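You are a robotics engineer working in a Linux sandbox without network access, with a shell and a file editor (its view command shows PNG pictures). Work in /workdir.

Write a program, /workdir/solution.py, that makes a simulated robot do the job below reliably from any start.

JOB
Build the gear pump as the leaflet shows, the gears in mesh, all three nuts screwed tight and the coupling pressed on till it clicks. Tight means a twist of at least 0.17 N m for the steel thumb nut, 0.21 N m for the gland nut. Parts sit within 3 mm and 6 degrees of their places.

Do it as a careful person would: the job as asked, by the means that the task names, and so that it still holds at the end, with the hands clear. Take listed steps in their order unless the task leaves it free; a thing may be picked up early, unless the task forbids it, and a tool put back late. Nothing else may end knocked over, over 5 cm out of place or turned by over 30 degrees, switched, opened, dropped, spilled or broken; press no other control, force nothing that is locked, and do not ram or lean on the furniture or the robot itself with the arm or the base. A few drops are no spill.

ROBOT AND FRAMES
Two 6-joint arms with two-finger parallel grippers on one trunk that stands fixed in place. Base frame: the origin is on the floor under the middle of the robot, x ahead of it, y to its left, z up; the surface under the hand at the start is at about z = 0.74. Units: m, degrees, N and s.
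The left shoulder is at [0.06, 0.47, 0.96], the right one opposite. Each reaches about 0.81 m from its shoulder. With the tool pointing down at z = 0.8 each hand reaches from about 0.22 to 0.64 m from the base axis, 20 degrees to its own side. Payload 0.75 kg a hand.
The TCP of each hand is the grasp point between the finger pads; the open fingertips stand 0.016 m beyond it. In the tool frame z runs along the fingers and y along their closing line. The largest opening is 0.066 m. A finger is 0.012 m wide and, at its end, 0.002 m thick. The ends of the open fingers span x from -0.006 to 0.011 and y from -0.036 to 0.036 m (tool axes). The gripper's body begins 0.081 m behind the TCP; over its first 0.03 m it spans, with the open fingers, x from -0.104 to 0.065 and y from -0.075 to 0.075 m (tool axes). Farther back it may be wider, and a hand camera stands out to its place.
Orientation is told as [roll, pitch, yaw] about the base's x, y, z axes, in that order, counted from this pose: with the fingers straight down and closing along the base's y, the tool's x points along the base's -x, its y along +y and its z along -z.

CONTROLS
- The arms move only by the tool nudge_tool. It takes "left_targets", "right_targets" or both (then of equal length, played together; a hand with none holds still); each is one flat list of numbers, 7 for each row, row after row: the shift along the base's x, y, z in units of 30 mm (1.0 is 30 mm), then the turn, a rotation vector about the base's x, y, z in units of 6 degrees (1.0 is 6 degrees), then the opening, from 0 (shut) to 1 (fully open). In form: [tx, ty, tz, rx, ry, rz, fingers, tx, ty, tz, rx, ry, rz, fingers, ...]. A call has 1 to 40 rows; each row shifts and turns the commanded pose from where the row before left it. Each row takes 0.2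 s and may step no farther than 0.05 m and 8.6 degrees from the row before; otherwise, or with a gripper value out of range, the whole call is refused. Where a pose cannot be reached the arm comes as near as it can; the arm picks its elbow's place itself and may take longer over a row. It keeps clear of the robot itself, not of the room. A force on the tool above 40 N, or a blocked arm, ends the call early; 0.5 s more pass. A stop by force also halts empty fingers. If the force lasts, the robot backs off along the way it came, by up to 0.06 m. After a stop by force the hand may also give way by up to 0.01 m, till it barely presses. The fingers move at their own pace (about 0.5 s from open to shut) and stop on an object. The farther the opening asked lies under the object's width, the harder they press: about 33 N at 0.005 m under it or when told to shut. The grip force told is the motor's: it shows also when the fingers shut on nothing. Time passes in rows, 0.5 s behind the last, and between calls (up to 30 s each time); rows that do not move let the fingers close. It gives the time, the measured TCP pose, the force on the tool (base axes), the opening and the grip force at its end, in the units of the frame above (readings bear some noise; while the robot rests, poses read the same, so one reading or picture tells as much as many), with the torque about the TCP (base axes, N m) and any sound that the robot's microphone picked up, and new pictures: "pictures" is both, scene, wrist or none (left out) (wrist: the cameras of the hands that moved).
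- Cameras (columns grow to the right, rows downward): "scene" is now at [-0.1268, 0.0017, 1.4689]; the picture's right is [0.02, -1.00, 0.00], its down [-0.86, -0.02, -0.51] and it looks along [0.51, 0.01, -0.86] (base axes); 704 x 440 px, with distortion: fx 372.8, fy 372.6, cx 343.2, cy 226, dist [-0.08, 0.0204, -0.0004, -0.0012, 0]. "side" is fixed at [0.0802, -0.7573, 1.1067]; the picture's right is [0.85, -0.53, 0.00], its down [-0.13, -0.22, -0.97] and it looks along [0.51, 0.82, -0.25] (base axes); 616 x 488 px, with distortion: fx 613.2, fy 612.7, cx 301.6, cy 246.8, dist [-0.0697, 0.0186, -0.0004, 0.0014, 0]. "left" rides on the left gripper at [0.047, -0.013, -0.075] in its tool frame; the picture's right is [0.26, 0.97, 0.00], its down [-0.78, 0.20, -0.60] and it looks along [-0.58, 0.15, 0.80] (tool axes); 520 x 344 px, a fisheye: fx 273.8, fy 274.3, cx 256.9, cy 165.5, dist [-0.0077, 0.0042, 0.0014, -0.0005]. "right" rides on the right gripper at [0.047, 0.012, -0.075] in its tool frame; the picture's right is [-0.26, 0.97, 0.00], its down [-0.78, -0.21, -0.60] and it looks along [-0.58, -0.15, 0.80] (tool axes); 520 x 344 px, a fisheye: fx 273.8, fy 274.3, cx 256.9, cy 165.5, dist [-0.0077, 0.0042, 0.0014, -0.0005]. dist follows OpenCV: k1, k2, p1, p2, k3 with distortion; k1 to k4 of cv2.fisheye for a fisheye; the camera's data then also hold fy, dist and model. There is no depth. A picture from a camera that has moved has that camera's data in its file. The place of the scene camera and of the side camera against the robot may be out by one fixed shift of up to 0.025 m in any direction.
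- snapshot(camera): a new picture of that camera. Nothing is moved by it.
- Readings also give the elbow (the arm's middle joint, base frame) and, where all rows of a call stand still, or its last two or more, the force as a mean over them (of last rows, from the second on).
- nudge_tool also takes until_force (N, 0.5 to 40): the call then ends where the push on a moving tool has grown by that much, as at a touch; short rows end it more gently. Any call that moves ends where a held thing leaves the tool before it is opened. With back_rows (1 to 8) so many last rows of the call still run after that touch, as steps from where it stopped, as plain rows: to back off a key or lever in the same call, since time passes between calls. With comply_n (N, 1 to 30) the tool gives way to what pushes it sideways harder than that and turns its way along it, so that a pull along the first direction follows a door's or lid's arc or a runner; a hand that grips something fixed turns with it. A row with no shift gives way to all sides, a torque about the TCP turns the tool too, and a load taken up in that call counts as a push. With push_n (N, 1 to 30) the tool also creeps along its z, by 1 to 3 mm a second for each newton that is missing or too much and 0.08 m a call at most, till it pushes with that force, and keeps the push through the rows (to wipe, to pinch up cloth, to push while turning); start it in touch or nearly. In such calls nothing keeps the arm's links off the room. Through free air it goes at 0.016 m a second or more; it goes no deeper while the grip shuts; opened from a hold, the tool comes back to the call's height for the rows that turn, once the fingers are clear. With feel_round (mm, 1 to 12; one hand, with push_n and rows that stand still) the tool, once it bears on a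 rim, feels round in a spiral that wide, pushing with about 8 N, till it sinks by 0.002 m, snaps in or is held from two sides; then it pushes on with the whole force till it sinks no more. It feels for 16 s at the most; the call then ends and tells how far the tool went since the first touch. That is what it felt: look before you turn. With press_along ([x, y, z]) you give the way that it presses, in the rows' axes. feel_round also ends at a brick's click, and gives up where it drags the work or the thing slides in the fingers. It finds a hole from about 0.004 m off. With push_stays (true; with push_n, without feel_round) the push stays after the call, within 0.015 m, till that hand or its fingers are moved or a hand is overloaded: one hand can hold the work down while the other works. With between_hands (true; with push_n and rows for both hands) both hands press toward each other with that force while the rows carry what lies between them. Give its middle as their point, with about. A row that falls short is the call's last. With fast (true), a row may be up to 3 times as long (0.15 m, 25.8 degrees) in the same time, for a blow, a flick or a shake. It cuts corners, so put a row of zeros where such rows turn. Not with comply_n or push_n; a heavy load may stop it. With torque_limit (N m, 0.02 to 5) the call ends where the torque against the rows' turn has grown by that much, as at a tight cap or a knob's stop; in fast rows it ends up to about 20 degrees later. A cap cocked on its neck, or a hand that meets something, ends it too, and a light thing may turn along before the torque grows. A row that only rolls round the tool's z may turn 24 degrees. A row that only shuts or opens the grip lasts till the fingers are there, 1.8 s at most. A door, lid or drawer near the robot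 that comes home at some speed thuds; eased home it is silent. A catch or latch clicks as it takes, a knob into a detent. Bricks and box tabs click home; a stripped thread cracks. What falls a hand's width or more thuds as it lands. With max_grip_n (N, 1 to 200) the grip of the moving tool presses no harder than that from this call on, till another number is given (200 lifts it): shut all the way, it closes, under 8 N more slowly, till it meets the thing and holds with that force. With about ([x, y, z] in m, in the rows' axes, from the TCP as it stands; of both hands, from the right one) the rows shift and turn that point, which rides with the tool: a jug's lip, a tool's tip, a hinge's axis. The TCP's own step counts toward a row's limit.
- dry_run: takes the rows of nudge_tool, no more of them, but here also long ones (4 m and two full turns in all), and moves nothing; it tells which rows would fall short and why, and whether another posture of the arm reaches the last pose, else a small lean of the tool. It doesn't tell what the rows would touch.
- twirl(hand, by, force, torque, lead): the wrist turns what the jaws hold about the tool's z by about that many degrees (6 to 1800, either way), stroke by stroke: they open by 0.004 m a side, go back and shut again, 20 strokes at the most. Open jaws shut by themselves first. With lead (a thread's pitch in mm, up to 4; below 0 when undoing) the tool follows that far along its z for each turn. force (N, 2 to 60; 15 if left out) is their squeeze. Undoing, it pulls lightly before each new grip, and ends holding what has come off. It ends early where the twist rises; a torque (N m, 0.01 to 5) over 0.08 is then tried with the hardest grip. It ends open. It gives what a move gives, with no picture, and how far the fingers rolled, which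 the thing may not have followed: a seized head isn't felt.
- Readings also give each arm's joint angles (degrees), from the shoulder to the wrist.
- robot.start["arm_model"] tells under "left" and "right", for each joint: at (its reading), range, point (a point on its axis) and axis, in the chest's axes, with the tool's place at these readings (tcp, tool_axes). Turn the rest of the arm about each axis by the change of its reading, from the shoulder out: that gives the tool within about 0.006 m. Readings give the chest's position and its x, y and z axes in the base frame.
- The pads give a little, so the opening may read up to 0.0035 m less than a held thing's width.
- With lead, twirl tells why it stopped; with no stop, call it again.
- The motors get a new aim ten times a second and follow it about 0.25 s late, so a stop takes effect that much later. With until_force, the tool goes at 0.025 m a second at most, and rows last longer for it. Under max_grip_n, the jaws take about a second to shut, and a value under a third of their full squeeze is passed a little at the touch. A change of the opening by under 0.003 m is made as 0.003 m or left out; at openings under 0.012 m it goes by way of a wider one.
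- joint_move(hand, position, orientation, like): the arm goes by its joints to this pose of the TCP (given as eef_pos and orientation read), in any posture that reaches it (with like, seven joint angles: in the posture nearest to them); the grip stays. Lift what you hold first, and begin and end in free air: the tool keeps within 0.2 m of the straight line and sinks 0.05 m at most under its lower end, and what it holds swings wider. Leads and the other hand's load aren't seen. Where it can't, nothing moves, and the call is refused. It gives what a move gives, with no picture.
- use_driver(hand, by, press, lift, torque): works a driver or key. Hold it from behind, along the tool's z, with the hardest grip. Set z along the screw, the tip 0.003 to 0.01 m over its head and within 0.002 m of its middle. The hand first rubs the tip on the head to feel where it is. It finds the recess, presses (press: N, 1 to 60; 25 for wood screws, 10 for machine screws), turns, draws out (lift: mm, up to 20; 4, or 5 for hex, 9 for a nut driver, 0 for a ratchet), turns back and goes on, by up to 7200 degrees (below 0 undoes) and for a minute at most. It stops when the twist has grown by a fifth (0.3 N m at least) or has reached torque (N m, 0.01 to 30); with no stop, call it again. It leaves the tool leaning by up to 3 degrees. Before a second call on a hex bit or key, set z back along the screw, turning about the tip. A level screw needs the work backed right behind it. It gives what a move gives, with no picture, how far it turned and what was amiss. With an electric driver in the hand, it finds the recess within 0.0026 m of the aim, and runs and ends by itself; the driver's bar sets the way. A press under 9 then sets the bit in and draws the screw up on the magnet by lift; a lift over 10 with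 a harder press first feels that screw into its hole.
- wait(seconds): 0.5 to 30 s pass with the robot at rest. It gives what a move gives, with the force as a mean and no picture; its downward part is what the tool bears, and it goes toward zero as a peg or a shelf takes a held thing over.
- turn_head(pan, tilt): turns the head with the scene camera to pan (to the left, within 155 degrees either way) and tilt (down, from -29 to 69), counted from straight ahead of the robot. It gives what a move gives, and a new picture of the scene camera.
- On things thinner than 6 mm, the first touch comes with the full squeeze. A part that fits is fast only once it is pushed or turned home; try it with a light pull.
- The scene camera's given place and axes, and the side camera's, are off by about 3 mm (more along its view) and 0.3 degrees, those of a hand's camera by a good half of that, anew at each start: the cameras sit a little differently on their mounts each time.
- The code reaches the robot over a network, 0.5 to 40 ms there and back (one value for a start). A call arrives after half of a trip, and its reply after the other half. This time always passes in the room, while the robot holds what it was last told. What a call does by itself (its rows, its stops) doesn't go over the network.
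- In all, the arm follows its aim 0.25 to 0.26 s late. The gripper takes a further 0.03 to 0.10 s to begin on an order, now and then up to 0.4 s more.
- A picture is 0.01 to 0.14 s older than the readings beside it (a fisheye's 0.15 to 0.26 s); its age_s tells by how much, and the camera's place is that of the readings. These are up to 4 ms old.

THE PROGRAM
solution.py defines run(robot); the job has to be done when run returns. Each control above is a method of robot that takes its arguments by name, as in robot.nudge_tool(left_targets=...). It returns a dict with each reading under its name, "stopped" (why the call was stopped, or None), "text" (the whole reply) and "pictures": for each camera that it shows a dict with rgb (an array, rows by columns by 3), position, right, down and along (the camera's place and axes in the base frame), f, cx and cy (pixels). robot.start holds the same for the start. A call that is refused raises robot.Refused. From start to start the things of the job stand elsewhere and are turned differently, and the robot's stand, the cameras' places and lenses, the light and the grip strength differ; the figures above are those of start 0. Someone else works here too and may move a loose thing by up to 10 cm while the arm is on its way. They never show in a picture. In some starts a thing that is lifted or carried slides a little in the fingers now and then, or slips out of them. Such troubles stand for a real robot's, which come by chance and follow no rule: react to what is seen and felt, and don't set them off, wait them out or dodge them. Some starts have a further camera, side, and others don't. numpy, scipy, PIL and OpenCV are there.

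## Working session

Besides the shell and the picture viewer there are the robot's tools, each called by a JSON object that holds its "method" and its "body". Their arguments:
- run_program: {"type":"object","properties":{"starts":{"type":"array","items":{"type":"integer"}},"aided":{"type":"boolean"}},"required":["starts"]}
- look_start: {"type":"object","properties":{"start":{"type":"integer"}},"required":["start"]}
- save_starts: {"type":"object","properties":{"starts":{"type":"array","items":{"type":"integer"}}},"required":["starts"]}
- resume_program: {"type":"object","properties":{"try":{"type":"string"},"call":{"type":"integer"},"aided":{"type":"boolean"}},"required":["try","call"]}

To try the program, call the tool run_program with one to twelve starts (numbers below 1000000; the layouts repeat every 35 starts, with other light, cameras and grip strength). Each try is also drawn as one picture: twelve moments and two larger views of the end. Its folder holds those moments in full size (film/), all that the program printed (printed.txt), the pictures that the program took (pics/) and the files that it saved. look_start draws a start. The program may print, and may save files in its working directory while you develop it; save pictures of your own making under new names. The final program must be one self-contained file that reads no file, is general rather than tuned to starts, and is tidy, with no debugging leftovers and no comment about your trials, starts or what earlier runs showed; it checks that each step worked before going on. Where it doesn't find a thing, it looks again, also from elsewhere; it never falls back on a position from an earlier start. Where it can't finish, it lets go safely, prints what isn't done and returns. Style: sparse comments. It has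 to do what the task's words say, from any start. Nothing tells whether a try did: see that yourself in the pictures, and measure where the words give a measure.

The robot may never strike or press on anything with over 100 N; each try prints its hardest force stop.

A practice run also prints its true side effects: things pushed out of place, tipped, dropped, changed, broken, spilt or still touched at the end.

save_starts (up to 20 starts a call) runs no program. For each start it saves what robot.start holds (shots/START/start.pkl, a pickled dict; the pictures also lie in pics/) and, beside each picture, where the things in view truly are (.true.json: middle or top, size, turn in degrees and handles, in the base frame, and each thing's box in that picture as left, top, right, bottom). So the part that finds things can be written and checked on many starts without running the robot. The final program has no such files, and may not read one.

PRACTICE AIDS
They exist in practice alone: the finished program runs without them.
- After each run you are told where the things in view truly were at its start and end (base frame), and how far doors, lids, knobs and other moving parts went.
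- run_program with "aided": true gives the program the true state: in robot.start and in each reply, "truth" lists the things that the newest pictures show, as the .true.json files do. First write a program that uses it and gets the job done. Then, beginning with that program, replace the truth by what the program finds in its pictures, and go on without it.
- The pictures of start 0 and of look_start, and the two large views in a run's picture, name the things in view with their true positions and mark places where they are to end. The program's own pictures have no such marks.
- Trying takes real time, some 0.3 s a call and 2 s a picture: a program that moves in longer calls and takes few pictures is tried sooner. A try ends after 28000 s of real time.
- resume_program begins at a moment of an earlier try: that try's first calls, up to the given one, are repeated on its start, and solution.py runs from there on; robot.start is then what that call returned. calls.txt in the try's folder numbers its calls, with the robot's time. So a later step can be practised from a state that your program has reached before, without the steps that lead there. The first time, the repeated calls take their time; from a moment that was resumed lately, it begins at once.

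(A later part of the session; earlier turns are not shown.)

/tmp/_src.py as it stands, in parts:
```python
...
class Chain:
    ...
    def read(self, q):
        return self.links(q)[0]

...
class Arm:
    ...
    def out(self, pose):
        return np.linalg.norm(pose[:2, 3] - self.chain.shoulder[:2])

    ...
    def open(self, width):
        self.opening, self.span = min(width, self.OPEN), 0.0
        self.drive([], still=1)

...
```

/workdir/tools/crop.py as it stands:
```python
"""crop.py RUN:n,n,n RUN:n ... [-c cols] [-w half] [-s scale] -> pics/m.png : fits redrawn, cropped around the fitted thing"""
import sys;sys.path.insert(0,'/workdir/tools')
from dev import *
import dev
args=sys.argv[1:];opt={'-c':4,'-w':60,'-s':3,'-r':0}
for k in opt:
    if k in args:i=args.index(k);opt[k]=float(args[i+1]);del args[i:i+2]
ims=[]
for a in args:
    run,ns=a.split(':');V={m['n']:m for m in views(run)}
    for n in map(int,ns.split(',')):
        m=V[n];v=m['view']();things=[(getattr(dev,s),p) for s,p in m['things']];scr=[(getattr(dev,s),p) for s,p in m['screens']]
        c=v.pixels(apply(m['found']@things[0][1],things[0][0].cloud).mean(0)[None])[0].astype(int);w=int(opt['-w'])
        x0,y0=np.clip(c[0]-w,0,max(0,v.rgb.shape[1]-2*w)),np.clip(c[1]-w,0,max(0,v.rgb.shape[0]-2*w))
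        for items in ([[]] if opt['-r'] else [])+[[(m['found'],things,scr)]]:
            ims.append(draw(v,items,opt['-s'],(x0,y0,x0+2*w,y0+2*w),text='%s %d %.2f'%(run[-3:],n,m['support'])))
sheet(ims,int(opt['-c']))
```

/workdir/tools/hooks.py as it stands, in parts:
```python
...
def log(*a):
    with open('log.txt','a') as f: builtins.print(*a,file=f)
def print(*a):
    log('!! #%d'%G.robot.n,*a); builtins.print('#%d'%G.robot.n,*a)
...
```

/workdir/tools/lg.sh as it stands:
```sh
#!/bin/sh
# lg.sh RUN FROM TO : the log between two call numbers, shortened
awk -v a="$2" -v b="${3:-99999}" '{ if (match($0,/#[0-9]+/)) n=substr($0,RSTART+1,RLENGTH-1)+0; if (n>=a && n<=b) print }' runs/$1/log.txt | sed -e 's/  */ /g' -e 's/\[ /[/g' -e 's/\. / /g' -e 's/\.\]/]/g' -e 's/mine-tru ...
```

{"method": "run_program", "body": {"starts": [0,1,2,3,4,5,6,7,8,9], "aided": true}}

```text
start 0: the program ran to its end; ended at 681 s after 486 calls; force stops 0; side effects: none; picture: runs/045_start0/film.png
truly, at the start (base frame, m): dowel pin middle [0.585, 0.25, 0.76], turned -90.0 degrees; dowel pin middle [0.585, 0.202, 0.76], turned -90.0 degrees; carbon bush middle [0.416, 0.087, 0.747], turned -119.0 degrees; carbon bush middle [0.363, 0.126, 0.747], turned -54.0 degrees; gear case middle [0.494, -0.177, 0.748], turned -93.0 degrees; drive gear middle [0.585, 0.364, 0.785], turned -79.0 degrees; idler gear middle [0.585, 0.304, 0.766], turned -79.0 degrees; pump cover middle [0.658, -0.192, 0.752], turned -77.0 degrees; shaft seal middle [0.473, 0.183, 0.747], turned -88.0 degrees; steel thumb nut middle [0.388, -0.088, 0.75], turned -84.0 degrees; steel thumb nut middle [0.313, -0.071, 0.75], turned -68.0 degrees; gland nut middle [0.362, -0.218, 0.75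], turned -69.0 degrees; shaft coupling middle [0.389, 0.285, 0.752], turned -64.0 degrees
truly, at the end (base frame, m): dowel pin middle [0.585, 0.25, 0.76], turned -90.0 degrees; dowel pin middle [0.585, 0.202, 0.76], turned -90.0 degrees; carbon bush middle [0.416, 0.087, 0.747], turned -119.0 degrees; carbon bush middle [0.582, 0.011, 0.789], turned 40.0 degrees; gear case middle [0.494, -0.177, 0.748], turned -93.0 degrees; drive gear middle [0.585, 0.364, 0.785], turned -79.0 degrees; idler gear middle [0.585, 0.304, 0.766], turned -79.0 degrees; pump cover middle [0.658, -0.192, 0.752], turned -77.0 degrees; shaft seal middle [0.473, 0.183, 0.747], turned -88.0 degrees; steel thumb nut middle [0.388, -0.088, 0.75], turned -84.0 degrees; steel thumb nut middle [0.313, -0.071, 0.75], turned -68.0 degrees; gland nut middle [0.362, -0.218, 0.75], turned -69.0 degrees; shaft coupling middle [0.389, 0.285, 0.752], turned -64.0 degrees
#119 bush: the bush doesn't go on
#180 bush: the bush doesn't go on
#242 bush: the bush doesn't go on
#301 bush: the bush doesn't go on
#361 bush: the bush doesn't go on
#423 bush: the bush doesn't go on
#480 bush: the bush doesn't go on
#480 stopped: the bush couldn't be put on
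#486 not done: bush, bush, dowel pin, dowel pin, gear case, drive gear, idler gear, cover, thumb nut, thumb nut, seal, gland nut, coupling

start 1: the program ran to its end; ended at 1838 s after 1124 calls; force stops 0; side effects: none; picture: runs/045_start1/film.png
truly, at the start (base frame, m): dowel pin middle [0.585, 0.25, 0.76], turned -90.0 degrees; dowel pin middle [0.585, 0.202, 0.76], turned -90.0 degrees; carbon bush middle [0.387, 0.159, 0.747], turned -94.0 degrees; carbon bush middle [0.509, 0.17, 0.747], turned -68.0 degrees; gear case middle [0.494, -0.134, 0.748], turned -99.0 degrees; drive gear middle [0.585, 0.364, 0.785], turned -79.0 degrees; idler gear middle [0.585, 0.304, 0.766], turned -79.0 degrees; pump cover middle [0.642, -0.192, 0.752], turned -85.0 degrees; shaft seal middle [0.517, 0.283, 0.747], turned -63.0 degrees; steel thumb nut middle [0.422, -0.124, 0.75], turned -103.0 degrees; steel thumb nut middle [0.359, -0.165, 0.75], turned -108.0 degrees; gland nut middle [0.358, -0.248, 0.75], turned -76.0 degrees; shaft coupling middle [0.405, 0.337, 0.752], turned -57.0 degrees
truly, at the end (base frame, m): dowel pin middle [0.589, 0.066, 0.786], turned 169.0 degrees; dowel pin middle [0.589, -0.006, 0.787], turned -169.0 degrees; carbon bush middle [0.575, 0.017, 0.775], turned -140.0 degrees; carbon bush middle [0.575, 0.042, 0.775], turned -122.0 degrees; gear case middle [0.575, 0.03, 0.79], turned -90.0 degrees; drive gear middle [0.575, 0.042, 0.811], turned -169.0 degrees; idler gear middle [0.575, 0.017, 0.792], turned -138.0 degrees; pump cover middle [0.575, 0.03, 0.81], turned -90.0 degrees; shaft seal middle [0.574, 0.042, 0.824], turned -142.0 degrees; steel thumb nut middle [0.575, 0.084, 0.818], turned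 -94.0 degrees; steel thumb nut middle [0.575, -0.024, 0.818], turned -54.0 degrees; gland nut middle [0.575, 0.042, 0.825], turned -141.0 degrees; shaft coupling middle [0.574, 0.042, 0.851], turned -138.0 degrees
#386 cover: the right hand holds nothing
#1124 the pump is built

start 2: the program ran to its end; ended at 2091 s after 1231 calls; force stops 0; side effects: none; picture: runs/045_start2/film.png
truly, at the start (base frame, m): dowel pin middle [0.585, 0.25, 0.76], turned -90.0 degrees; dowel pin middle [0.585, 0.202, 0.76], turned -90.0 degrees; carbon bush middle [0.459, 0.083, 0.747], turned -53.0 degrees; carbon bush middle [0.53, 0.208, 0.747], turned -87.0 degrees; gear case middle [0.513, -0.19, 0.748], turned -94.0 degrees; drive gear middle [0.585, 0.364, 0.785], turned -79.0 degrees; idler gear middle [0.585, 0.304, 0.766], turned -79.0 degrees; pump cover middle [0.65, -0.183, 0.752], turned -86.0 degrees; shaft seal middle [0.451, 0.297, 0.747], turned -87.0 degrees; steel thumb nut middle [0.412, -0.001, 0.75], turned -94.0 degrees; steel thumb nut middle [0.371, -0.17, 0.75], turned -62.0 degrees; gland nut middle [0.409, -0.269, 0.75], turned -129.0 degrees; shaft coupling middle [0.403, 0.265, 0.752], turned -78.0 degrees
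truly, at the end (base frame, m): dowel pin middle [0.589, 0.066, 0.786], turned 169.0 degrees; dowel pin middle [0.589, -0.006, 0.786], turned -169.0 degrees; carbon bush middle [0.575, 0.043, 0.775], turned -98.0 degrees; carbon bush middle [0.575, 0.018, 0.775], turned -155.0 degrees; gear case middle [0.574, 0.031, 0.79], turned -90.0 degrees; drive gear middle [0.575, 0.043, 0.811], turned -167.0 degrees; idler gear middle [0.575, 0.018, 0.792], turned -141.0 degrees; pump cover middle [0.575, 0.03, 0.81], turned -90.0 degrees; shaft seal middle [0.575, 0.043, 0.824], turned -25.0 degrees; steel thumb nut middle [0.575, 0.084, 0.818], turned -149.0 degrees; steel thumb nut middle [0.575, -0.024, 0.818], turned -51.0 degrees; gland nut middle [0.575, 0.043, 0.825], turned 168.0 degrees; shaft coupling middle [0.575, 0.043, 0.851], turned -2.0 degrees
#47 bush: the bush isn't where it was
#1231 the pump is built

start 3: the program ran to its end; ended at 1912 s after 1255 calls; force stops 0; side effects: none; picture: runs/045_start3/film.png
truly, at the start (base frame, m): dowel pin middle [0.585, 0.25, 0.76], turned -90.0 degrees; dowel pin middle [0.585, 0.202, 0.76], turned -90.0 degrees; carbon bush middle [0.485, 0.192, 0.747], turned -87.0 degrees; carbon bush middle [0.388, 0.162, 0.747], turned -67.0 degrees; gear case middle [0.531, -0.183, 0.748], turned -92.0 degrees; drive gear middle [0.585, 0.364, 0.785], turned -79.0 degrees; idler gear middle [0.585, 0.304, 0.766], turned -79.0 degrees; pump cover middle [0.664, -0.125, 0.752], turned -94.0 degrees; shaft seal middle [0.513, 0.331, 0.747], turned -117.0 degrees; steel thumb nut middle [0.373, -0.042, 0.75], turned -81.0 degrees; steel thumb nut middle [0.378, -0.132, 0.75], turned -64.0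 degrees; gland nut middle [0.34, -0.197, 0.75], turned -99.0 degrees; shaft coupling middle [0.359, 0.23, 0.752], turned -81.0 degrees
truly, at the end (base frame, m): dowel pin middle [0.589, 0.066, 0.787], turned 169.0 degrees; dowel pin middle [0.589, -0.006, 0.787], turned -169.0 degrees; carbon bush middle [0.575, 0.017, 0.775], turned 11.0 degrees; carbon bush middle [0.575, 0.042, 0.775], turned 42.0 degrees; gear case middle [0.575, 0.03, 0.79], turned -90.0 degrees; drive gear middle [0.576, 0.042, 0.811], turned -162.0 degrees; idler gear middle [0.576, 0.017, 0.792], turned -146.0 degrees; pump cover middle [0.576, 0.029, 0.81], turned -90.0 degrees; shaft seal middle [0.576, 0.042, 0.824], turned 149.0 degrees; steel thumb nut middle [0.575, 0.084, 0.818], turned -117.0 degrees; steel thumb nut middle [0.575, -0.024, 0.818], turned -146.0 degrees; gland nut middle [0.576, 0.042, 0.825], turned -178.0 degrees; shaft coupling middle [0.575, 0.042, 0.851], turned 4.0 degrees
#862 thumb nut: the left hand holds nothing
#1255 the pump is built

start 4: the program ran to its end; ended at 1594 s after 979 calls; force stops 0; side effects: none; picture: runs/045_start4/film.png
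truly, at the start (base frame, m): dowel pin middle [0.585, 0.25, 0.76], turned -90.0 degrees; dowel pin middle [0.585, 0.202, 0.76], turned -90.0 degrees; carbon bush middle [0.575, 0.151, 0.747], turned -97.0 degrees; carbon bush middle [0.409, 0.178, 0.747], turned -98.0 degrees; gear case middle [0.507, -0.213, 0.748], turned -103.0 degrees; drive gear middle [0.585, 0.364, 0.785], turned -79.0 degrees; idler gear middle [0.585, 0.304, 0.766], turned -79.0 degrees; pump cover middle [0.625, -0.217, 0.752], turned -81.0 degrees; shaft seal middle [0.441, 0.31, 0.747], turned -107.0 degrees; steel thumb nut middle [0.417, -0.064, 0.75], turned -68.0 degrees; steel thumb nut middle [0.495, -0.09, 0.75], turned -57.0 degrees; gland nut middle [0.318, -0.166, 0.75], turned -97.0 degrees; shaft coupling middle [0.422, 0.229, 0.752], turned -72.0 degrees
truly, at the end (base frame, m): dowel pin middle [0.589, 0.066, 0.786], turned 169.0 degrees; dowel pin middle [0.589, -0.006, 0.786], turned -169.0 degrees; carbon bush middle [0.575, 0.043, 0.775], turned -128.0 degrees; carbon bush middle [0.575, 0.018, 0.775], turned -5.0 degrees; gear case middle [0.575, 0.031, 0.79], turned -90.0 degrees; drive gear middle [0.575, 0.043, 0.811], turned -27.0 degrees; idler gear middle [0.575, 0.018, 0.792], turned 9.0 degrees; pump cover middle [0.575, 0.031, 0.81], turned -90.0 degrees; shaft seal middle [0.575, 0.043, 0.824], turned -52.0 degrees; steel thumb nut middle [0.575, 0.084, 0.818], turned -69.0 degrees; steel thumb nut middle [0.575, -0.024, 0.818], turned -38.0 degrees; gland nut middle [0.575, 0.043, 0.825], turned -89.0 degrees; shaft coupling middle [0.575, 0.043, 0.851], turned -14.0 degrees
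#979 the pump is built

start 5: the program ran to its end; ended at 743 s after 455 calls; force stops 0; side effects: none; picture: runs/045_start5/film.png
truly, at the start (base frame, m): dowel pin middle [0.585, 0.25, 0.76], turned -90.0 degrees; dowel pin middle [0.585, 0.202, 0.76], turned -90.0 degrees; carbon bush middle [0.43, 0.082, 0.747], turned -83.0 degrees; carbon bush middle [0.373, 0.184, 0.747], turned -74.0 degrees; gear case middle [0.531, -0.209, 0.748], turned -91.0 degrees; drive gear middle [0.585, 0.364, 0.785], turned -79.0 degrees; idler gear middle [0.585, 0.304, 0.766], turned -79.0 degrees; pump cover middle [0.652, -0.167, 0.752], turned -80.0 degrees; shaft seal middle [0.503, 0.219, 0.747], turned -97.0 degrees; steel thumb nut middle [0.46, -0.081, 0.75], turned -98.0 degrees; steel thumb nut middle [0.333, -0.065, 0.75], turned -74.0 degrees; gland nut middle [0.359, -0.205, 0.75], turned -59.0 degrees; shaft coupling middle [0.51, 0.399, 0.752], turned -106.0 degrees
truly, at the end (base frame, m): dowel pin middle [0.589, 0.066, 0.786], turned 169.0 degrees; dowel pin middle [0.589, -0.006, 0.787], turned -169.0 degrees; carbon bush middle [0.575, 0.043, 0.775], turned 20.0 degrees; carbon bush middle [0.575, 0.018, 0.775], turned 13.0 degrees; gear case middle [0.574, 0.031, 0.79], turned -90.0 degrees; drive gear middle [0.575, 0.043, 0.811], turned -48.0 degrees; idler gear middle [0.575, 0.018, 0.792], turned -151.0 degrees; pump cover middle [0.532, -0.225, 0.752], turned -80.0 degrees; shaft seal middle [0.503, 0.219, 0.747], turned -97.0 degrees; steel thumb nut middle [0.46, -0.081, 0.75], turned -98.0 degrees; steel thumb nut middle [0.333, -0.065, 0.75], turned -74.0 degrees; gland nut middle [0.359, -0.205, 0.75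], turned -59.0 degrees; shaft coupling middle [0.51, 0.399, 0.752], turned -106.0 degrees
#227 gear case: the gear case hangs askew
#386 cover: the cover isn't where it was
#397 cover: the cover isn't where it was
#408 cover: the cover isn't where it was
#419 cover: the cover isn't where it was
#430 cover: the cover isn't where it was
#441 cover: the cover isn't where it was
#452 cover: the cover isn't where it was
#452 stopped: the cover couldn't be put on
#455 not done: cover, thumb nut, thumb nut, seal, gland nut, coupling

start 6: the program ran to its end; ended at 1686 s after 1048 calls; force stops 0; side effects: none; picture: runs/045_start6/film.png
truly, at the start (base frame, m): dowel pin middle [0.585, 0.25, 0.76], turned -90.0 degrees; dowel pin middle [0.585, 0.202, 0.76], turned -90.0 degrees; carbon bush middle [0.507, 0.135, 0.747], turned -82.0 degrees; carbon bush middle [0.438, 0.111, 0.747], turned -80.0 degrees; gear case middle [0.506, -0.133, 0.748], turned -101.0 degrees; drive gear middle [0.585, 0.364, 0.785], turned -79.0 degrees; idler gear middle [0.585, 0.304, 0.766], turned -79.0 degrees; pump cover middle [0.649, -0.207, 0.752], turned -78.0 degrees; shaft seal middle [0.392, 0.286, 0.747], turned -119.0 degrees; steel thumb nut middle [0.361, -0.031, 0.75], turned -57.0 degrees; steel thumb nut middle [0.392, -0.114, 0.75], turned -70.0 degrees; gland nut middle [0.388, -0.273, 0.75], turned -59.0 degrees; shaft coupling middle [0.436, 0.256, 0.752], turned -57.0 degrees
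truly, at the end (base frame, m): dowel pin middle [0.589, 0.066, 0.787], turned 170.0 degrees; dowel pin middle [0.589, -0.006, 0.787], turned -173.0 degrees; carbon bush middle [0.575, 0.042, 0.775], turned -30.0 degrees; carbon bush middle [0.575, 0.017, 0.775], turned -134.0 degrees; gear case middle [0.575, 0.03, 0.79], turned -90.0 degrees; drive gear middle [0.575, 0.042, 0.811], turned -171.0 degrees; idler gear middle [0.575, 0.017, 0.792], turned 10.0 degrees; pump cover middle [0.575, 0.029, 0.81], turned -90.0 degrees; shaft seal middle [0.575, 0.042, 0.824], turned 161.0 degrees; steel thumb nut middle [0.575, 0.084, 0.818], turned -117.0 degrees; steel thumb nut middle [0.575, -0.024, 0.818], turned -159.0 degrees; gland nut middle [0.575, 0.042, 0.825], turned -122.0 degrees; shaft coupling middle [0.575, 0.042, 0.851], turned -132.0 degrees
#193 gear case: the gear case isn't where it was
#1048 the pump is built

start 7: the program ran to its end; ended at 62 s after 31 calls; force stops 0; side effects: none; picture: runs/045_start7/film.png
truly, at the start (base frame, m): dowel pin middle [0.585, 0.25, 0.76], turned -90.0 degrees; dowel pin middle [0.585, 0.202, 0.76], turned -90.0 degrees; carbon bush middle [0.462, 0.163, 0.747], turned -64.0 degrees; carbon bush middle [0.511, 0.267, 0.747], turned -98.0 degrees; gear case middle [0.515, -0.181, 0.748], turned -99.0 degrees; drive gear middle [0.585, 0.364, 0.785], turned -79.0 degrees; idler gear middle [0.585, 0.304, 0.766], turned -79.0 degrees; pump cover middle [0.657, -0.132, 0.752], turned -82.0 degrees; shaft seal middle [0.393, 0.185, 0.747], turned -98.0 degrees; steel thumb nut middle [0.427, -0.032, 0.75], turned -126.0 degrees; steel thumb nut middle [0.358, -0.17, 0.75], turned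 -77.0 degrees; gland nut middle [0.363, -0.261, 0.75], turned -80.0 degrees; shaft coupling middle [0.376, 0.345, 0.752], turned -80.0 degrees
truly, at the end (base frame, m): dowel pin middle [0.585, 0.25, 0.76], turned -90.0 degrees; dowel pin middle [0.585, 0.202, 0.76], turned -90.0 degrees; carbon bush middle [0.462, 0.163, 0.747], turned -64.0 degrees; carbon bush middle [0.511, 0.267, 0.747], turned -98.0 degrees; gear case middle [0.515, -0.181, 0.748], turned -99.0 degrees; drive gear middle [0.585, 0.364, 0.785], turned -79.0 degrees; idler gear middle [0.585, 0.304, 0.766], turned -79.0 degrees; pump cover middle [0.657, -0.132, 0.752], turned -82.0 degrees; shaft seal middle [0.393, 0.185, 0.747], turned -98.0 degrees; steel thumb nut middle [0.427, -0.032, 0.75], turned -126.0 degrees; steel thumb nut middle [0.358, -0.17, 0.75], turned -77.0 degrees; gland nut middle [0.363, -0.261, 0.75], turned -80.0 degrees; shaft coupling middle [0.376, 0.345, 0.752], turned -80.0 degrees
#28 stopped: the left arm can't reach a pose
#31 not done: bush, bush, dowel pin, dowel pin, gear case, drive gear, idler gear, cover, thumb nut, thumb nut, seal, gland nut, coupling

start 8: the program ran to its end; ended at 762 s after 529 calls; force stops 1, the hardest at 40 N; side effects: none; picture: runs/045_start8/film.png
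truly, at the start (base frame, m): dowel pin middle [0.585, 0.25, 0.76], turned -90.0 degrees; dowel pin middle [0.585, 0.202, 0.76], turned -90.0 degrees; carbon bush middle [0.5, 0.064, 0.747], turned -97.0 degrees; carbon bush middle [0.48, 0.114, 0.747], turned -130.0 degrees; gear case middle [0.514, -0.227, 0.748], turned -82.0 degrees; drive gear middle [0.585, 0.364, 0.785], turned -79.0 degrees; idler gear middle [0.585, 0.304, 0.766], turned -79.0 degrees; pump cover middle [0.628, -0.193, 0.752], turned -72.0 degrees; shaft seal middle [0.479, 0.26, 0.747], turned -118.0 degrees; steel thumb nut middle [0.397, -0.106, 0.75], turned -60.0 degrees; steel thumb nut middle [0.376, -0.162, 0.75], turned -129.0 degrees; gland nut middle [0.328, -0.15, 0.75], turned -91.0 degrees; shaft coupling middle [0.432, 0.37, 0.752], turned -72.0 degrees
truly, at the end (base frame, m): dowel pin middle [0.589, 0.066, 0.787], turned 169.0 degrees; dowel pin middle [0.589, -0.006, 0.787], turned 169.0 degrees; carbon bush middle [0.575, 0.043, 0.775], turned -136.0 degrees; carbon bush middle [0.575, 0.018, 0.775], turned -170.0 degrees; gear case middle [0.575, 0.03, 0.79], turned -90.0 degrees; drive gear middle [0.574, 0.043, 0.811], turned -169.0 degrees; idler gear middle [0.574, 0.018, 0.792], turned -136.0 degrees; pump cover middle [0.574, 0.031, 0.81], turned -90.0 degrees; shaft seal middle [0.479, 0.26, 0.747], turned -118.0 degrees; steel thumb nut middle [0.397, -0.106, 0.75], turned -60.0 degrees; steel thumb nut middle [0.376, -0.162, 0.75], turned -129.0 degrees; gland nut middle [0.328, -0.15, 0.75], turned -91.0 degrees; shaft coupling middle [0.432, 0.37, 0.752], turned -72.0 degrees
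#467 cover: the cover sticks
#476 cover: the cover sticks
#485 cover: the cover sticks
#494 cover: the cover sticks
#503 cover: the cover sticks
#512 cover: the cover sticks
#521 cover: the cover sticks
#521 stopped: the cover couldn't be put on
#529 not done: cover, thumb nut, thumb nut, seal, gland nut, coupling

start 9: the program ran to its end; ended at 28 s after 12 calls; force stops 0; side effects: none; picture: runs/045_start9/film.png
truly, at the start (base frame, m): dowel pin middle [0.585, 0.25, 0.76], turned -90.0 degrees; dowel pin middle [0.585, 0.202, 0.76], turned -90.0 degrees; carbon bush middle [0.383, 0.06, 0.747], turned -71.0 degrees; carbon bush middle [0.497, 0.18, 0.747], turned -57.0 degrees; gear case middle [0.51, -0.162, 0.748], turned -99.0 degrees; drive gear middle [0.585, 0.364, 0.785], turned -79.0 degrees; idler gear middle [0.585, 0.304, 0.766], turned -79.0 degrees; pump cover middle [0.659, -0.118, 0.752], turned -117.0 degrees; shaft seal middle [0.54, 0.246, 0.747], turned -86.0 degrees; steel thumb nut middle [0.403, -0.087, 0.75], turned -111.0 degrees; steel thumb nut middle [0.354, -0.116, 0.75], turned -119.0 degrees; gland nut middle [0.397, -0.288, 0.75], turned -64.0 degrees; shaft coupling middle [0.379, 0.324, 0.752], turned -74.0 degrees
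truly, at the end (base frame, m): dowel pin middle [0.585, 0.25, 0.76], turned -90.0 degrees; dowel pin middle [0.585, 0.202, 0.76], turned -90.0 degrees; carbon bush middle [0.383, 0.06, 0.747], turned -71.0 degrees; carbon bush middle [0.497, 0.18, 0.747], turned -57.0 degrees; gear case middle [0.51, -0.162, 0.748], turned -99.0 degrees; drive gear middle [0.585, 0.364, 0.785], turned -79.0 degrees; idler gear middle [0.585, 0.304, 0.766], turned -79.0 degrees; pump cover middle [0.659, -0.118, 0.752], turned -117.0 degrees; shaft seal middle [0.54, 0.246, 0.747], turned -86.0 degrees; steel thumb nut middle [0.403, -0.087, 0.75], turned -111.0 degrees; steel thumb nut middle [0.354, -0.116, 0.75], turned -119.0 degrees; gland nut middle [0.397, -0.288, 0.75], turned -64.0 degrees; shaft coupling middle [0.379, 0.324, 0.752], turned -74.0 degrees
#10 stopped: the right arm can't reach a pose
#12 not done: bush, bush, dowel pin, dowel pin, gear case, drive gear, idler gear, cover, thumb nut, thumb nut, seal, gland nut, coupling
```

```bash
cd /workdir; for s in 7 9; do tools/lg.sh 045_start$s 0 40 | grep -v survey; done; tools/lg.sh 045_start0 0 100 | grep -v survey; ls runs/045_start1
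```

```text
 fit #7 fixtures [3.3 1 -3.3 0 0 0 ] 0.92 134 pic 1 jig [568.8 42.5 740 0 0 0 ] rack [579.1 297.6 740 0 0 0.6] shift [0 0 3.28]
 fit #10 jig [1.1 -2 2.4 1.2 -0.2 2.8] 0.85 345 pic 2 ok
 fit #13 jig [-0.7 0.6 0.1 0.2 0 0.1] 0.89 357 pic 3 ok
 fit #16 jig [-0.1 0.1 -0.4 -0 -0.1 0.2] 0.79 343 pic 4 ok
 fit #19 jig [-0.4 -0.1 -0.4 0 0 -0.1] 0.83 342 pic 5 ok
 fit #22 jig [-0.1 0.1 0.4 -0.1 0.1 0 ] 0.89 359 pic 6 ok
 fit #28 jig [5.7 -4.4 -2.8 1.2 0.8 2.2] 0.93 446 pic 7 ok
!! #28 stopped: the left arm can't reach a pose
!! #31 not done: bush, bush, dowel pin, dowel pin, gear case, drive gear, idler gear, cover, thumb nut, thumb nut, seal, gland nut, coupling
END #31 t62
 fit #7 fixtures [5.1 -0.7 -4.7 0 0 -0.2] 0.93 136 pic 1 jig [560.1 31.8 740 0 0 -0.2] rack [572.3 286.8 740 0 0 0.1] shift [0 0 4.72]
 fit #10 jig [13 -19.7 -10 -4.6 1.7 2.7] 0.81 323 pic 2 ok
!! #10 stopped: the right arm can't reach a pose
!! #12 not done: bush, bush, dowel pin, dowel pin, gear case, drive gear, idler gear, cover, thumb nut, thumb nut, seal, gland nut, coupling
END #12 t28
 fit #7 fixtures [6.8 0.7 -6.8 0 0.1 -0.1] 0.87 142 pic 1 jig [563.3 25.7 740 0 0 -0.1] rack [573.4 279.9 740 0 0 0.1] shift [0 0 6.77]
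 fit #10 jig [10.4 -0.1 -0.6 1.3 1.7 -3.4] 0.83 374 pic 2 ok
 fit #13 jig [-0.6 0.6 0.2 0.1 0.1 0 ] 0.88 378 pic 3 ok
 fit #16 jig [0.2 0.3 -0.3 0 0 0.1] 0.84 358 pic 4 ok
 fit #19 jig [-0.5 0.2 0.1 0.1 0.1 -0 ] 0.81 346 pic 5 ok
 fit #22 jig [-0.2 0.1 -0.2 -0.1 0.1 -0 ] 0.83 319 pic 6 ok
 fit #28 jig [6.9 5.1 -1.7 0.5 0.8 -1.8] 0.89 415 pic 7 ok
 fit #31 jig [0.1 -0.6 -0.2 -0.3 -0.1 0 ] 0.86 429 pic 8 ok
 fit #34 jig [0 0.6 0.6 0.2 0.3 -0.2] 0.88 375 pic 9 ok
 fit #37 jig [-0.4 -0.5 -0.3 -0 0 0 ] 0.86 366 pic 10 ok
 fit #40 jig [-0 0.2 -0 0.1 0.1 0 ] 0.86 316 pic 11 ok
 fit #43 spot drive gear [-0.2 -0.4 -0.2 -0 -0 28 ] 0.56 55 pic 12 ok T [10 334] foot 4 tilt 0 yaw -79.0 | d [-0.5 0.2 -1.2]
 fit #43 spot idler gear [-0 -0.4 -0.1 -0 -0 27.6] 0.54 47 pic 13 ok T [10 274] foot 4 tilt 0 yaw -79.0 | d [-0.4 0.3 -1.5]
 rack [9.6 255.2 -0.6 0.1 -0 -0 ] teeth [np.float64(-8.1), np.float64(-8.6)]
STEP bush #43 t75
 take #43 bush left heading -123 lean 42 put -26 [351 121 0]
 fit #47 spot bush [-0.3 0.9 -0.4 0 -0 0 ] 0.91 56 pic 14 ok T [-212 96] foot 0 tilt 0 yaw -54.0 | d [-0.8 -0.2 -0.6]
 fit #47 spot bush [-1.3 0.7 -0.4 0 -0 0 ] 0.92 48 pic 15 ok T [-159 57] foot 0 tilt 0 yaw -119.0 | d [-0.7 -0.3 -0.6]
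 fit #50 spot bush [-0.1 -0.2 0.3 0 -0 0 ] 0.78 63 pic 16 ok T [-212 96] foot 0 tilt 0 yaw -54.0 | d [-0.9 -0.4 -0.4]
 fit #52 spot bush [-0.1 0.1 -0.4 0 -0 0 ] 0.78 64 pic 17 ok T [-212 96] foot 0 tilt 0 yaw -54.0 | d [-1 -0.3 -0.8]
 shut #53 [0.1 -0.6 0.2] w 14.5 33.0
 fit #56 held bush [0.4 0.7 0.6 1.7 -0.9 -0 ] 0.94 52 pic 18 near 0.82 far 0.94 lean 44.0 T [-213 96] foot 50 tilt 0 yaw -53.0 | d [-0.1 0.9 -0.6]
 insert #56 bush
 #60 line/hover [-1.5 -1.1 30.4] [0.1 7.9 -0.3] F [1 -1 3]
 fit #61 jig [-0.6 -0.5 0.1 -0.1 -0.1 -0.1] 0.81 342 pic 19 ok
 fit #61 held bush [-0 0.1 -0.3 -1.9 1.1 0 ] 0.80 44 pic 20 near 0.80 far 0.79 lean 41.8 T [1 -13] foot 71 tilt 6 yaw 43.0 | d [-1.4 0.1 0.5]
 #62 line/insert [-4.8 -0.4 18.9] [-0 8 -0.2] F [-13 14 2]
 #63 line/hover [-5.2 -0.5 8.8] [0 8.3 -0.3] F [-10 8 2]
 fit #64 jig [-0 -0.3 -0.1 -0 0 -0 ] 0.80 352 pic 21 ok
 fit #64 held bush [-0.1 -0 -0 0.4 -0.3 0 ] 0.66 35 pic 22 near 0.66 far 0.65 lean 42.3 T [-3 -11] foot 49 tilt 9 yaw 43.0 | d [-0.6 -0.3 -0.4]
 #65 line/rake [-4.6 1.4 4 ] [0.2 8.3 -0.1] F [-4 4 3]
 #66 rake/insert [-1.9 -1.4 0 ] [-0.1 7.5 0.1] F [-12 12 5]
 #67 slide/rake [-1 -0.7 -0.2] [-0.2 7.4 0.2] F [-13 13 6]
 #68 slide/rake [0.6 -0.5 -0.2] [0.1 7.6 0.1] F [-21 20 10]
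 #69 slide/rake [1.9 -0.7 -0.3] [0.1 7.6 0 ] F [-20 18 9]
 #70 slide/rake [3.7 -0.4 -0.2] [0.1 7.4 0 ] F [-19 18 9]
 #71 line/rise [5.2 -0.9 9.5] [-0.1 7.3 0.2] F [7 -7 -6]
 #72 line/insert [-3.7 -0.3 16.6] [-0.1 8 0.2] F [16 -16 -4]
 #73 line/hover [-2.9 0.1 10.4] [0.2 7.8 -0.1] F [1 -1 4]
 fit #74 jig [0.3 0.2 0.1 0 0 0 ] 0.81 373 pic 23 ok
 fit #74 held bush [1.4 2.4 1.5 16.4 -10.3 -0.1] 0.59 29 pic 24 near 0.38 far 0.59 lean 61.6 T [-3 -11] foot 49 tilt 25 yaw 46.0 | d [-2.1 1 2 ]
 #75 line/rake [-5.7 -0.3 2.8] [-0.6 8.3 0.6] F [9 -10 -9]
 #76 rake/insert [-2.4 -0.6 0.7] [-0.2 7.9 0.2] F [-9 8 9]
 #77 slide/rake [0.2 -1.2 0.9] [-0.2 7.6 0 ] F [-8 7 7]
 #78 slide/rake [1.2 -1.4 0.9] [-0.2 7.5 0 ] F [-8 6 7]
 #79 slide/rake [2.3 -1.6 0.8] [-0.1 7.6 -0.1] F [-6 4 6]
 #80 slide/rake [3 -1.9 0.9] [-0.1 7.5 -0.2] F [-8 7 8]
 #81 line/rise [2.5 -1.3 5.6] [-0.1 7.9 -0.1] F [8 -8 -8]
 #82 line/insert [-3.7 1.6 17.7] [0 7.8 0.1] F [10 -10 -8]
 #83 line/hover [-4.1 1.6 10.8] [0.2 7.7 -0.1] F [-2 1 3]
 fit #84 jig [-0.3 -0.4 -0.1 -0 0.1 -0.1] 0.74 347 pic 25 ok
 fit #84 held bush [3 4.6 0.1 0.3 -0.3 0 ] 0.78 39 pic 26 near 0.66 far 0.78 lean 62.1 T [1 -11] foot 52 tilt 5 yaw 45.0 | d [-7.8 3.8 1.4]
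 #85 line/rake [-5.2 0.3 2.9] [0.2 8.1 -0 ] F [-7 8 6]
 #86 rake/insert [-1.2 -0.8 1.7] [0.2 7.7 -0.1] F [-6 7 7]
 #87 slide/rake [-0.2 -0.7 1.8] [-0.1 7.5 -0.2] F [-6 5 7]
 #88 slide/rake [0.6 -0.8 1.7] [-0.1 7.5 -0.3] F [-8 7 8]
 #89 slide/rake [2.3 -1.1 1.7] [-0.2 7.4 -0.3] F [-9 7 8]
 #90 slide/rake [2.9 -1 1.7] [-0.1 7.5 -0.5] F [-7 8 8]
 #91 line/rise [2.4 -1 6.4] [0 7.6 -0.4] F [8 -10 -9]
 #92 line/insert [-5.6 -1.5 16 ] [0.1 8 -0.4] F [9 -9 -8]
 #93 line/hover [-5.9 -0.7 10.2] [-0.1 7.9 0.1] F [-6 7 5]
 fit #94 jig [-0.4 0.1 -0.1 0.1 0.1 0.1] 0.73 343 pic 27 ok
 fit #94 held bush [-0.2 0.1 0 0.1 -0 -0 ] 0.74 36 pic 28 near 0.74 far 0.74 lean 62.2 T [4 -15] foot 50 tilt 5 yaw 45.0 | d [-8.3 3.9 1 ]
 #95 line/rake [-3.4 -1.9 4.8] [-0.1 7.8 -0.2] F [-5 5 6]
 #96 rake/insert [-0.4 -2 1.6] [-0.2 7.4 -0.3] F [-7 7 7]
 #97 slide/rake [-0.3 -2 1.7] [-0.2 7.5 -0.3] F [-6 6 8]
 #98 slide/rake [1.2 -2.5 1.6] [-0.1 7.4 -0.4] F [-8 8 8]
 #99 slide/rake [2.8 -2.5 1.8] [-0.2 7.3 -0.5] F [-3 2 6]
 #100 line/rise [0.5 -2 7.3] [-0.1 7.6 -0.6] F [9 -8 -9]
calls.txt
dbg
drive.pkl
film
film.png
log.txt
pics
printed.txt
solution.py
states
truth.pkl
views.pkl
```

View /workdir/runs/045_start4/film.png

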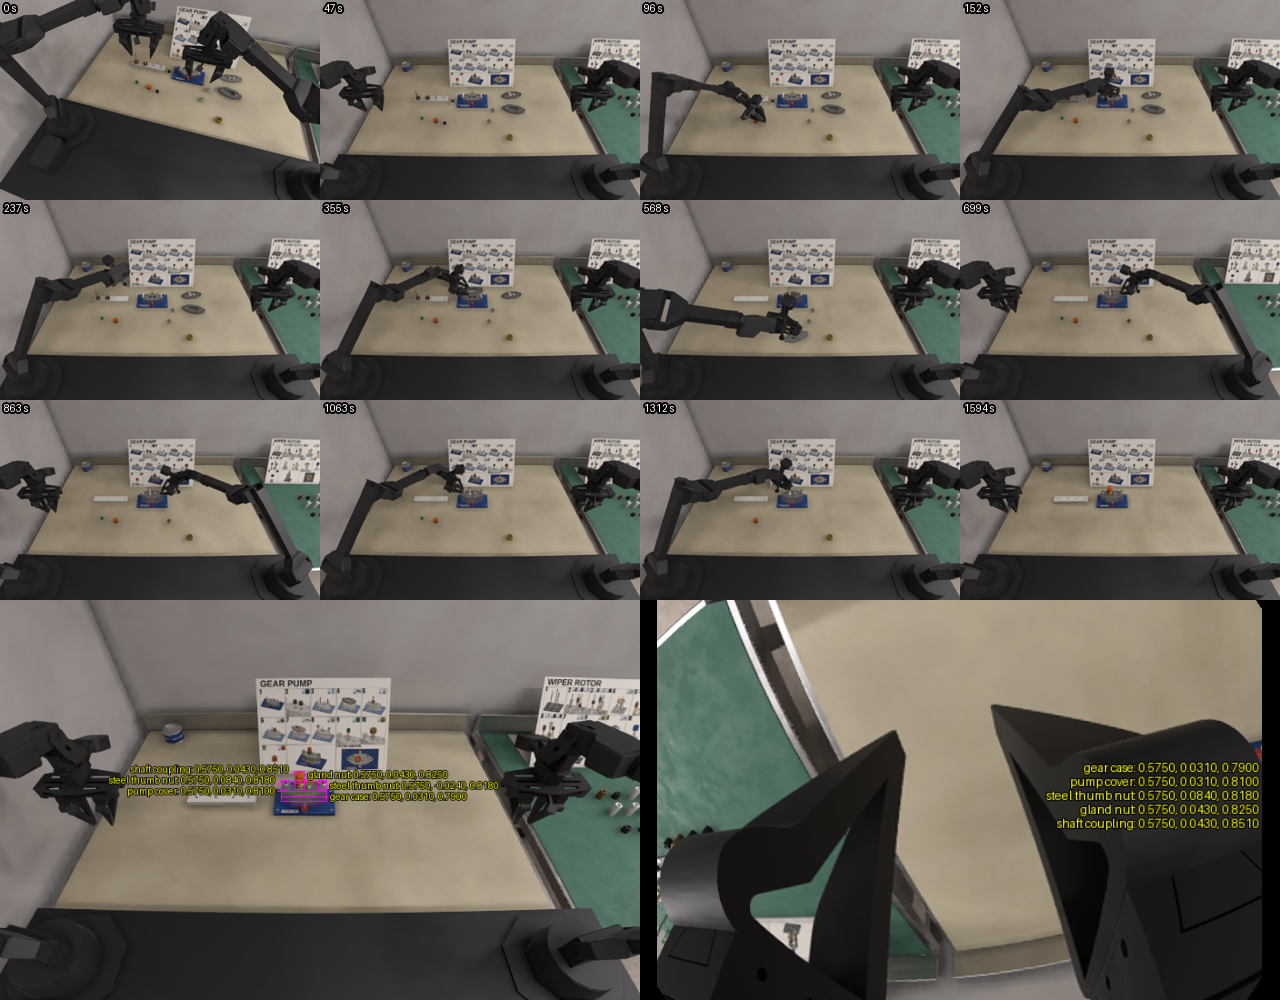

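```bash
cd /workdir && cat > tools/steps.py <<'E'
"""per step: calls, rakes, pecks, stuck strides"""
import sys,re,glob
for d in sorted(glob.glob(f'/workdir/runs/{sys.argv[1]}_start*'),key=lambda d:int(d.split('start')[1])):
    L=open(d+'/log.txt').read().split('STEP ');out=[]
    for s in L[1:]:
        name=s.split(' #')[0][:5];n=[int(x) for x in re.findall(r'#(\d+)',s)]
        r=len(re.findall(r'line/rake',s));p=len(re.findall(r'peck/',s));se=len(re.findall(r'settle/',s));st=len(re.findall('stroke t',s));t=len(re.findall('  take #',s));e=len(re.findall('!!',s))
        out.append(name+(' t%d'%t if t>1 else '')+(' r%d'%r if r>1 else '')+(' p%d'%p if p else '')+' s%d'%se+(' k%d'%st if st else '')+(' !%d'%e if e else ''))
    print(d.split('_')[-1][5:],'|'.join(out))
E
python3 tools/steps.py 045; python3 tools/crop.py 045_start0:20,22,24,26,28,30,32,34 -w 70 -s 3 -c 4
```

```text
0 bush r42 s0 !9
1 bush s0|bush s0|dowel r3 s9|dowel s4|gear  t2 s6|drive s3|idler s2|cover t4 p5 s9 !1|thumb s3 k49|thumb s2 k26|seal s6|gland t2 s4 k18|coupl s0 !1
2 bush t2 s0 !1|bush s0|dowel s2|dowel s2|gear  t2 s5|drive s3|idler s3|cover t3 p2 s13|thumb s1 k59|thumb s1 k32|seal s5|gland t2 s4 k34|coupl s1 !1
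3 bush s1|bush s0|dowel s2|dowel s1|gear  t2 p2 s7|drive s3|idler s3|cover t3 p8 s17|thumb s1 k81|thumb t2 s2 k26 !1|seal s14|gland t2 s6 k17|coupl s0 !1
4 bush s0|bush s0|dowel s6|dowel s2|gear  t2 p2 s6|drive s2|idler s2|cover t3 p2 s11|thumb s1 k36|thumb s2 k26|seal s7|gland s5 k18|coupl s1 !1
5 bush s0|bush s0|dowel s2|dowel s1|gear  t3 p4 s6 !1|drive s2|idler s2|cover t8 s0 !9
6 bush s0|bush s0|dowel r2 s4|dowel s1|gear  t4 p2 s6 !1|drive s2|idler s3|cover t3 p5 s8|thumb s1 k35|thumb s2 k26|seal s7|gland t2 s5 k18|coupl s4 !1
7 
8 bush r2 s1|bush s4|dowel r4 s6|dowel s3|gear  t2 p2 s8|drive s2|idler s3|cover t3 p4 s63 !9
9 
```

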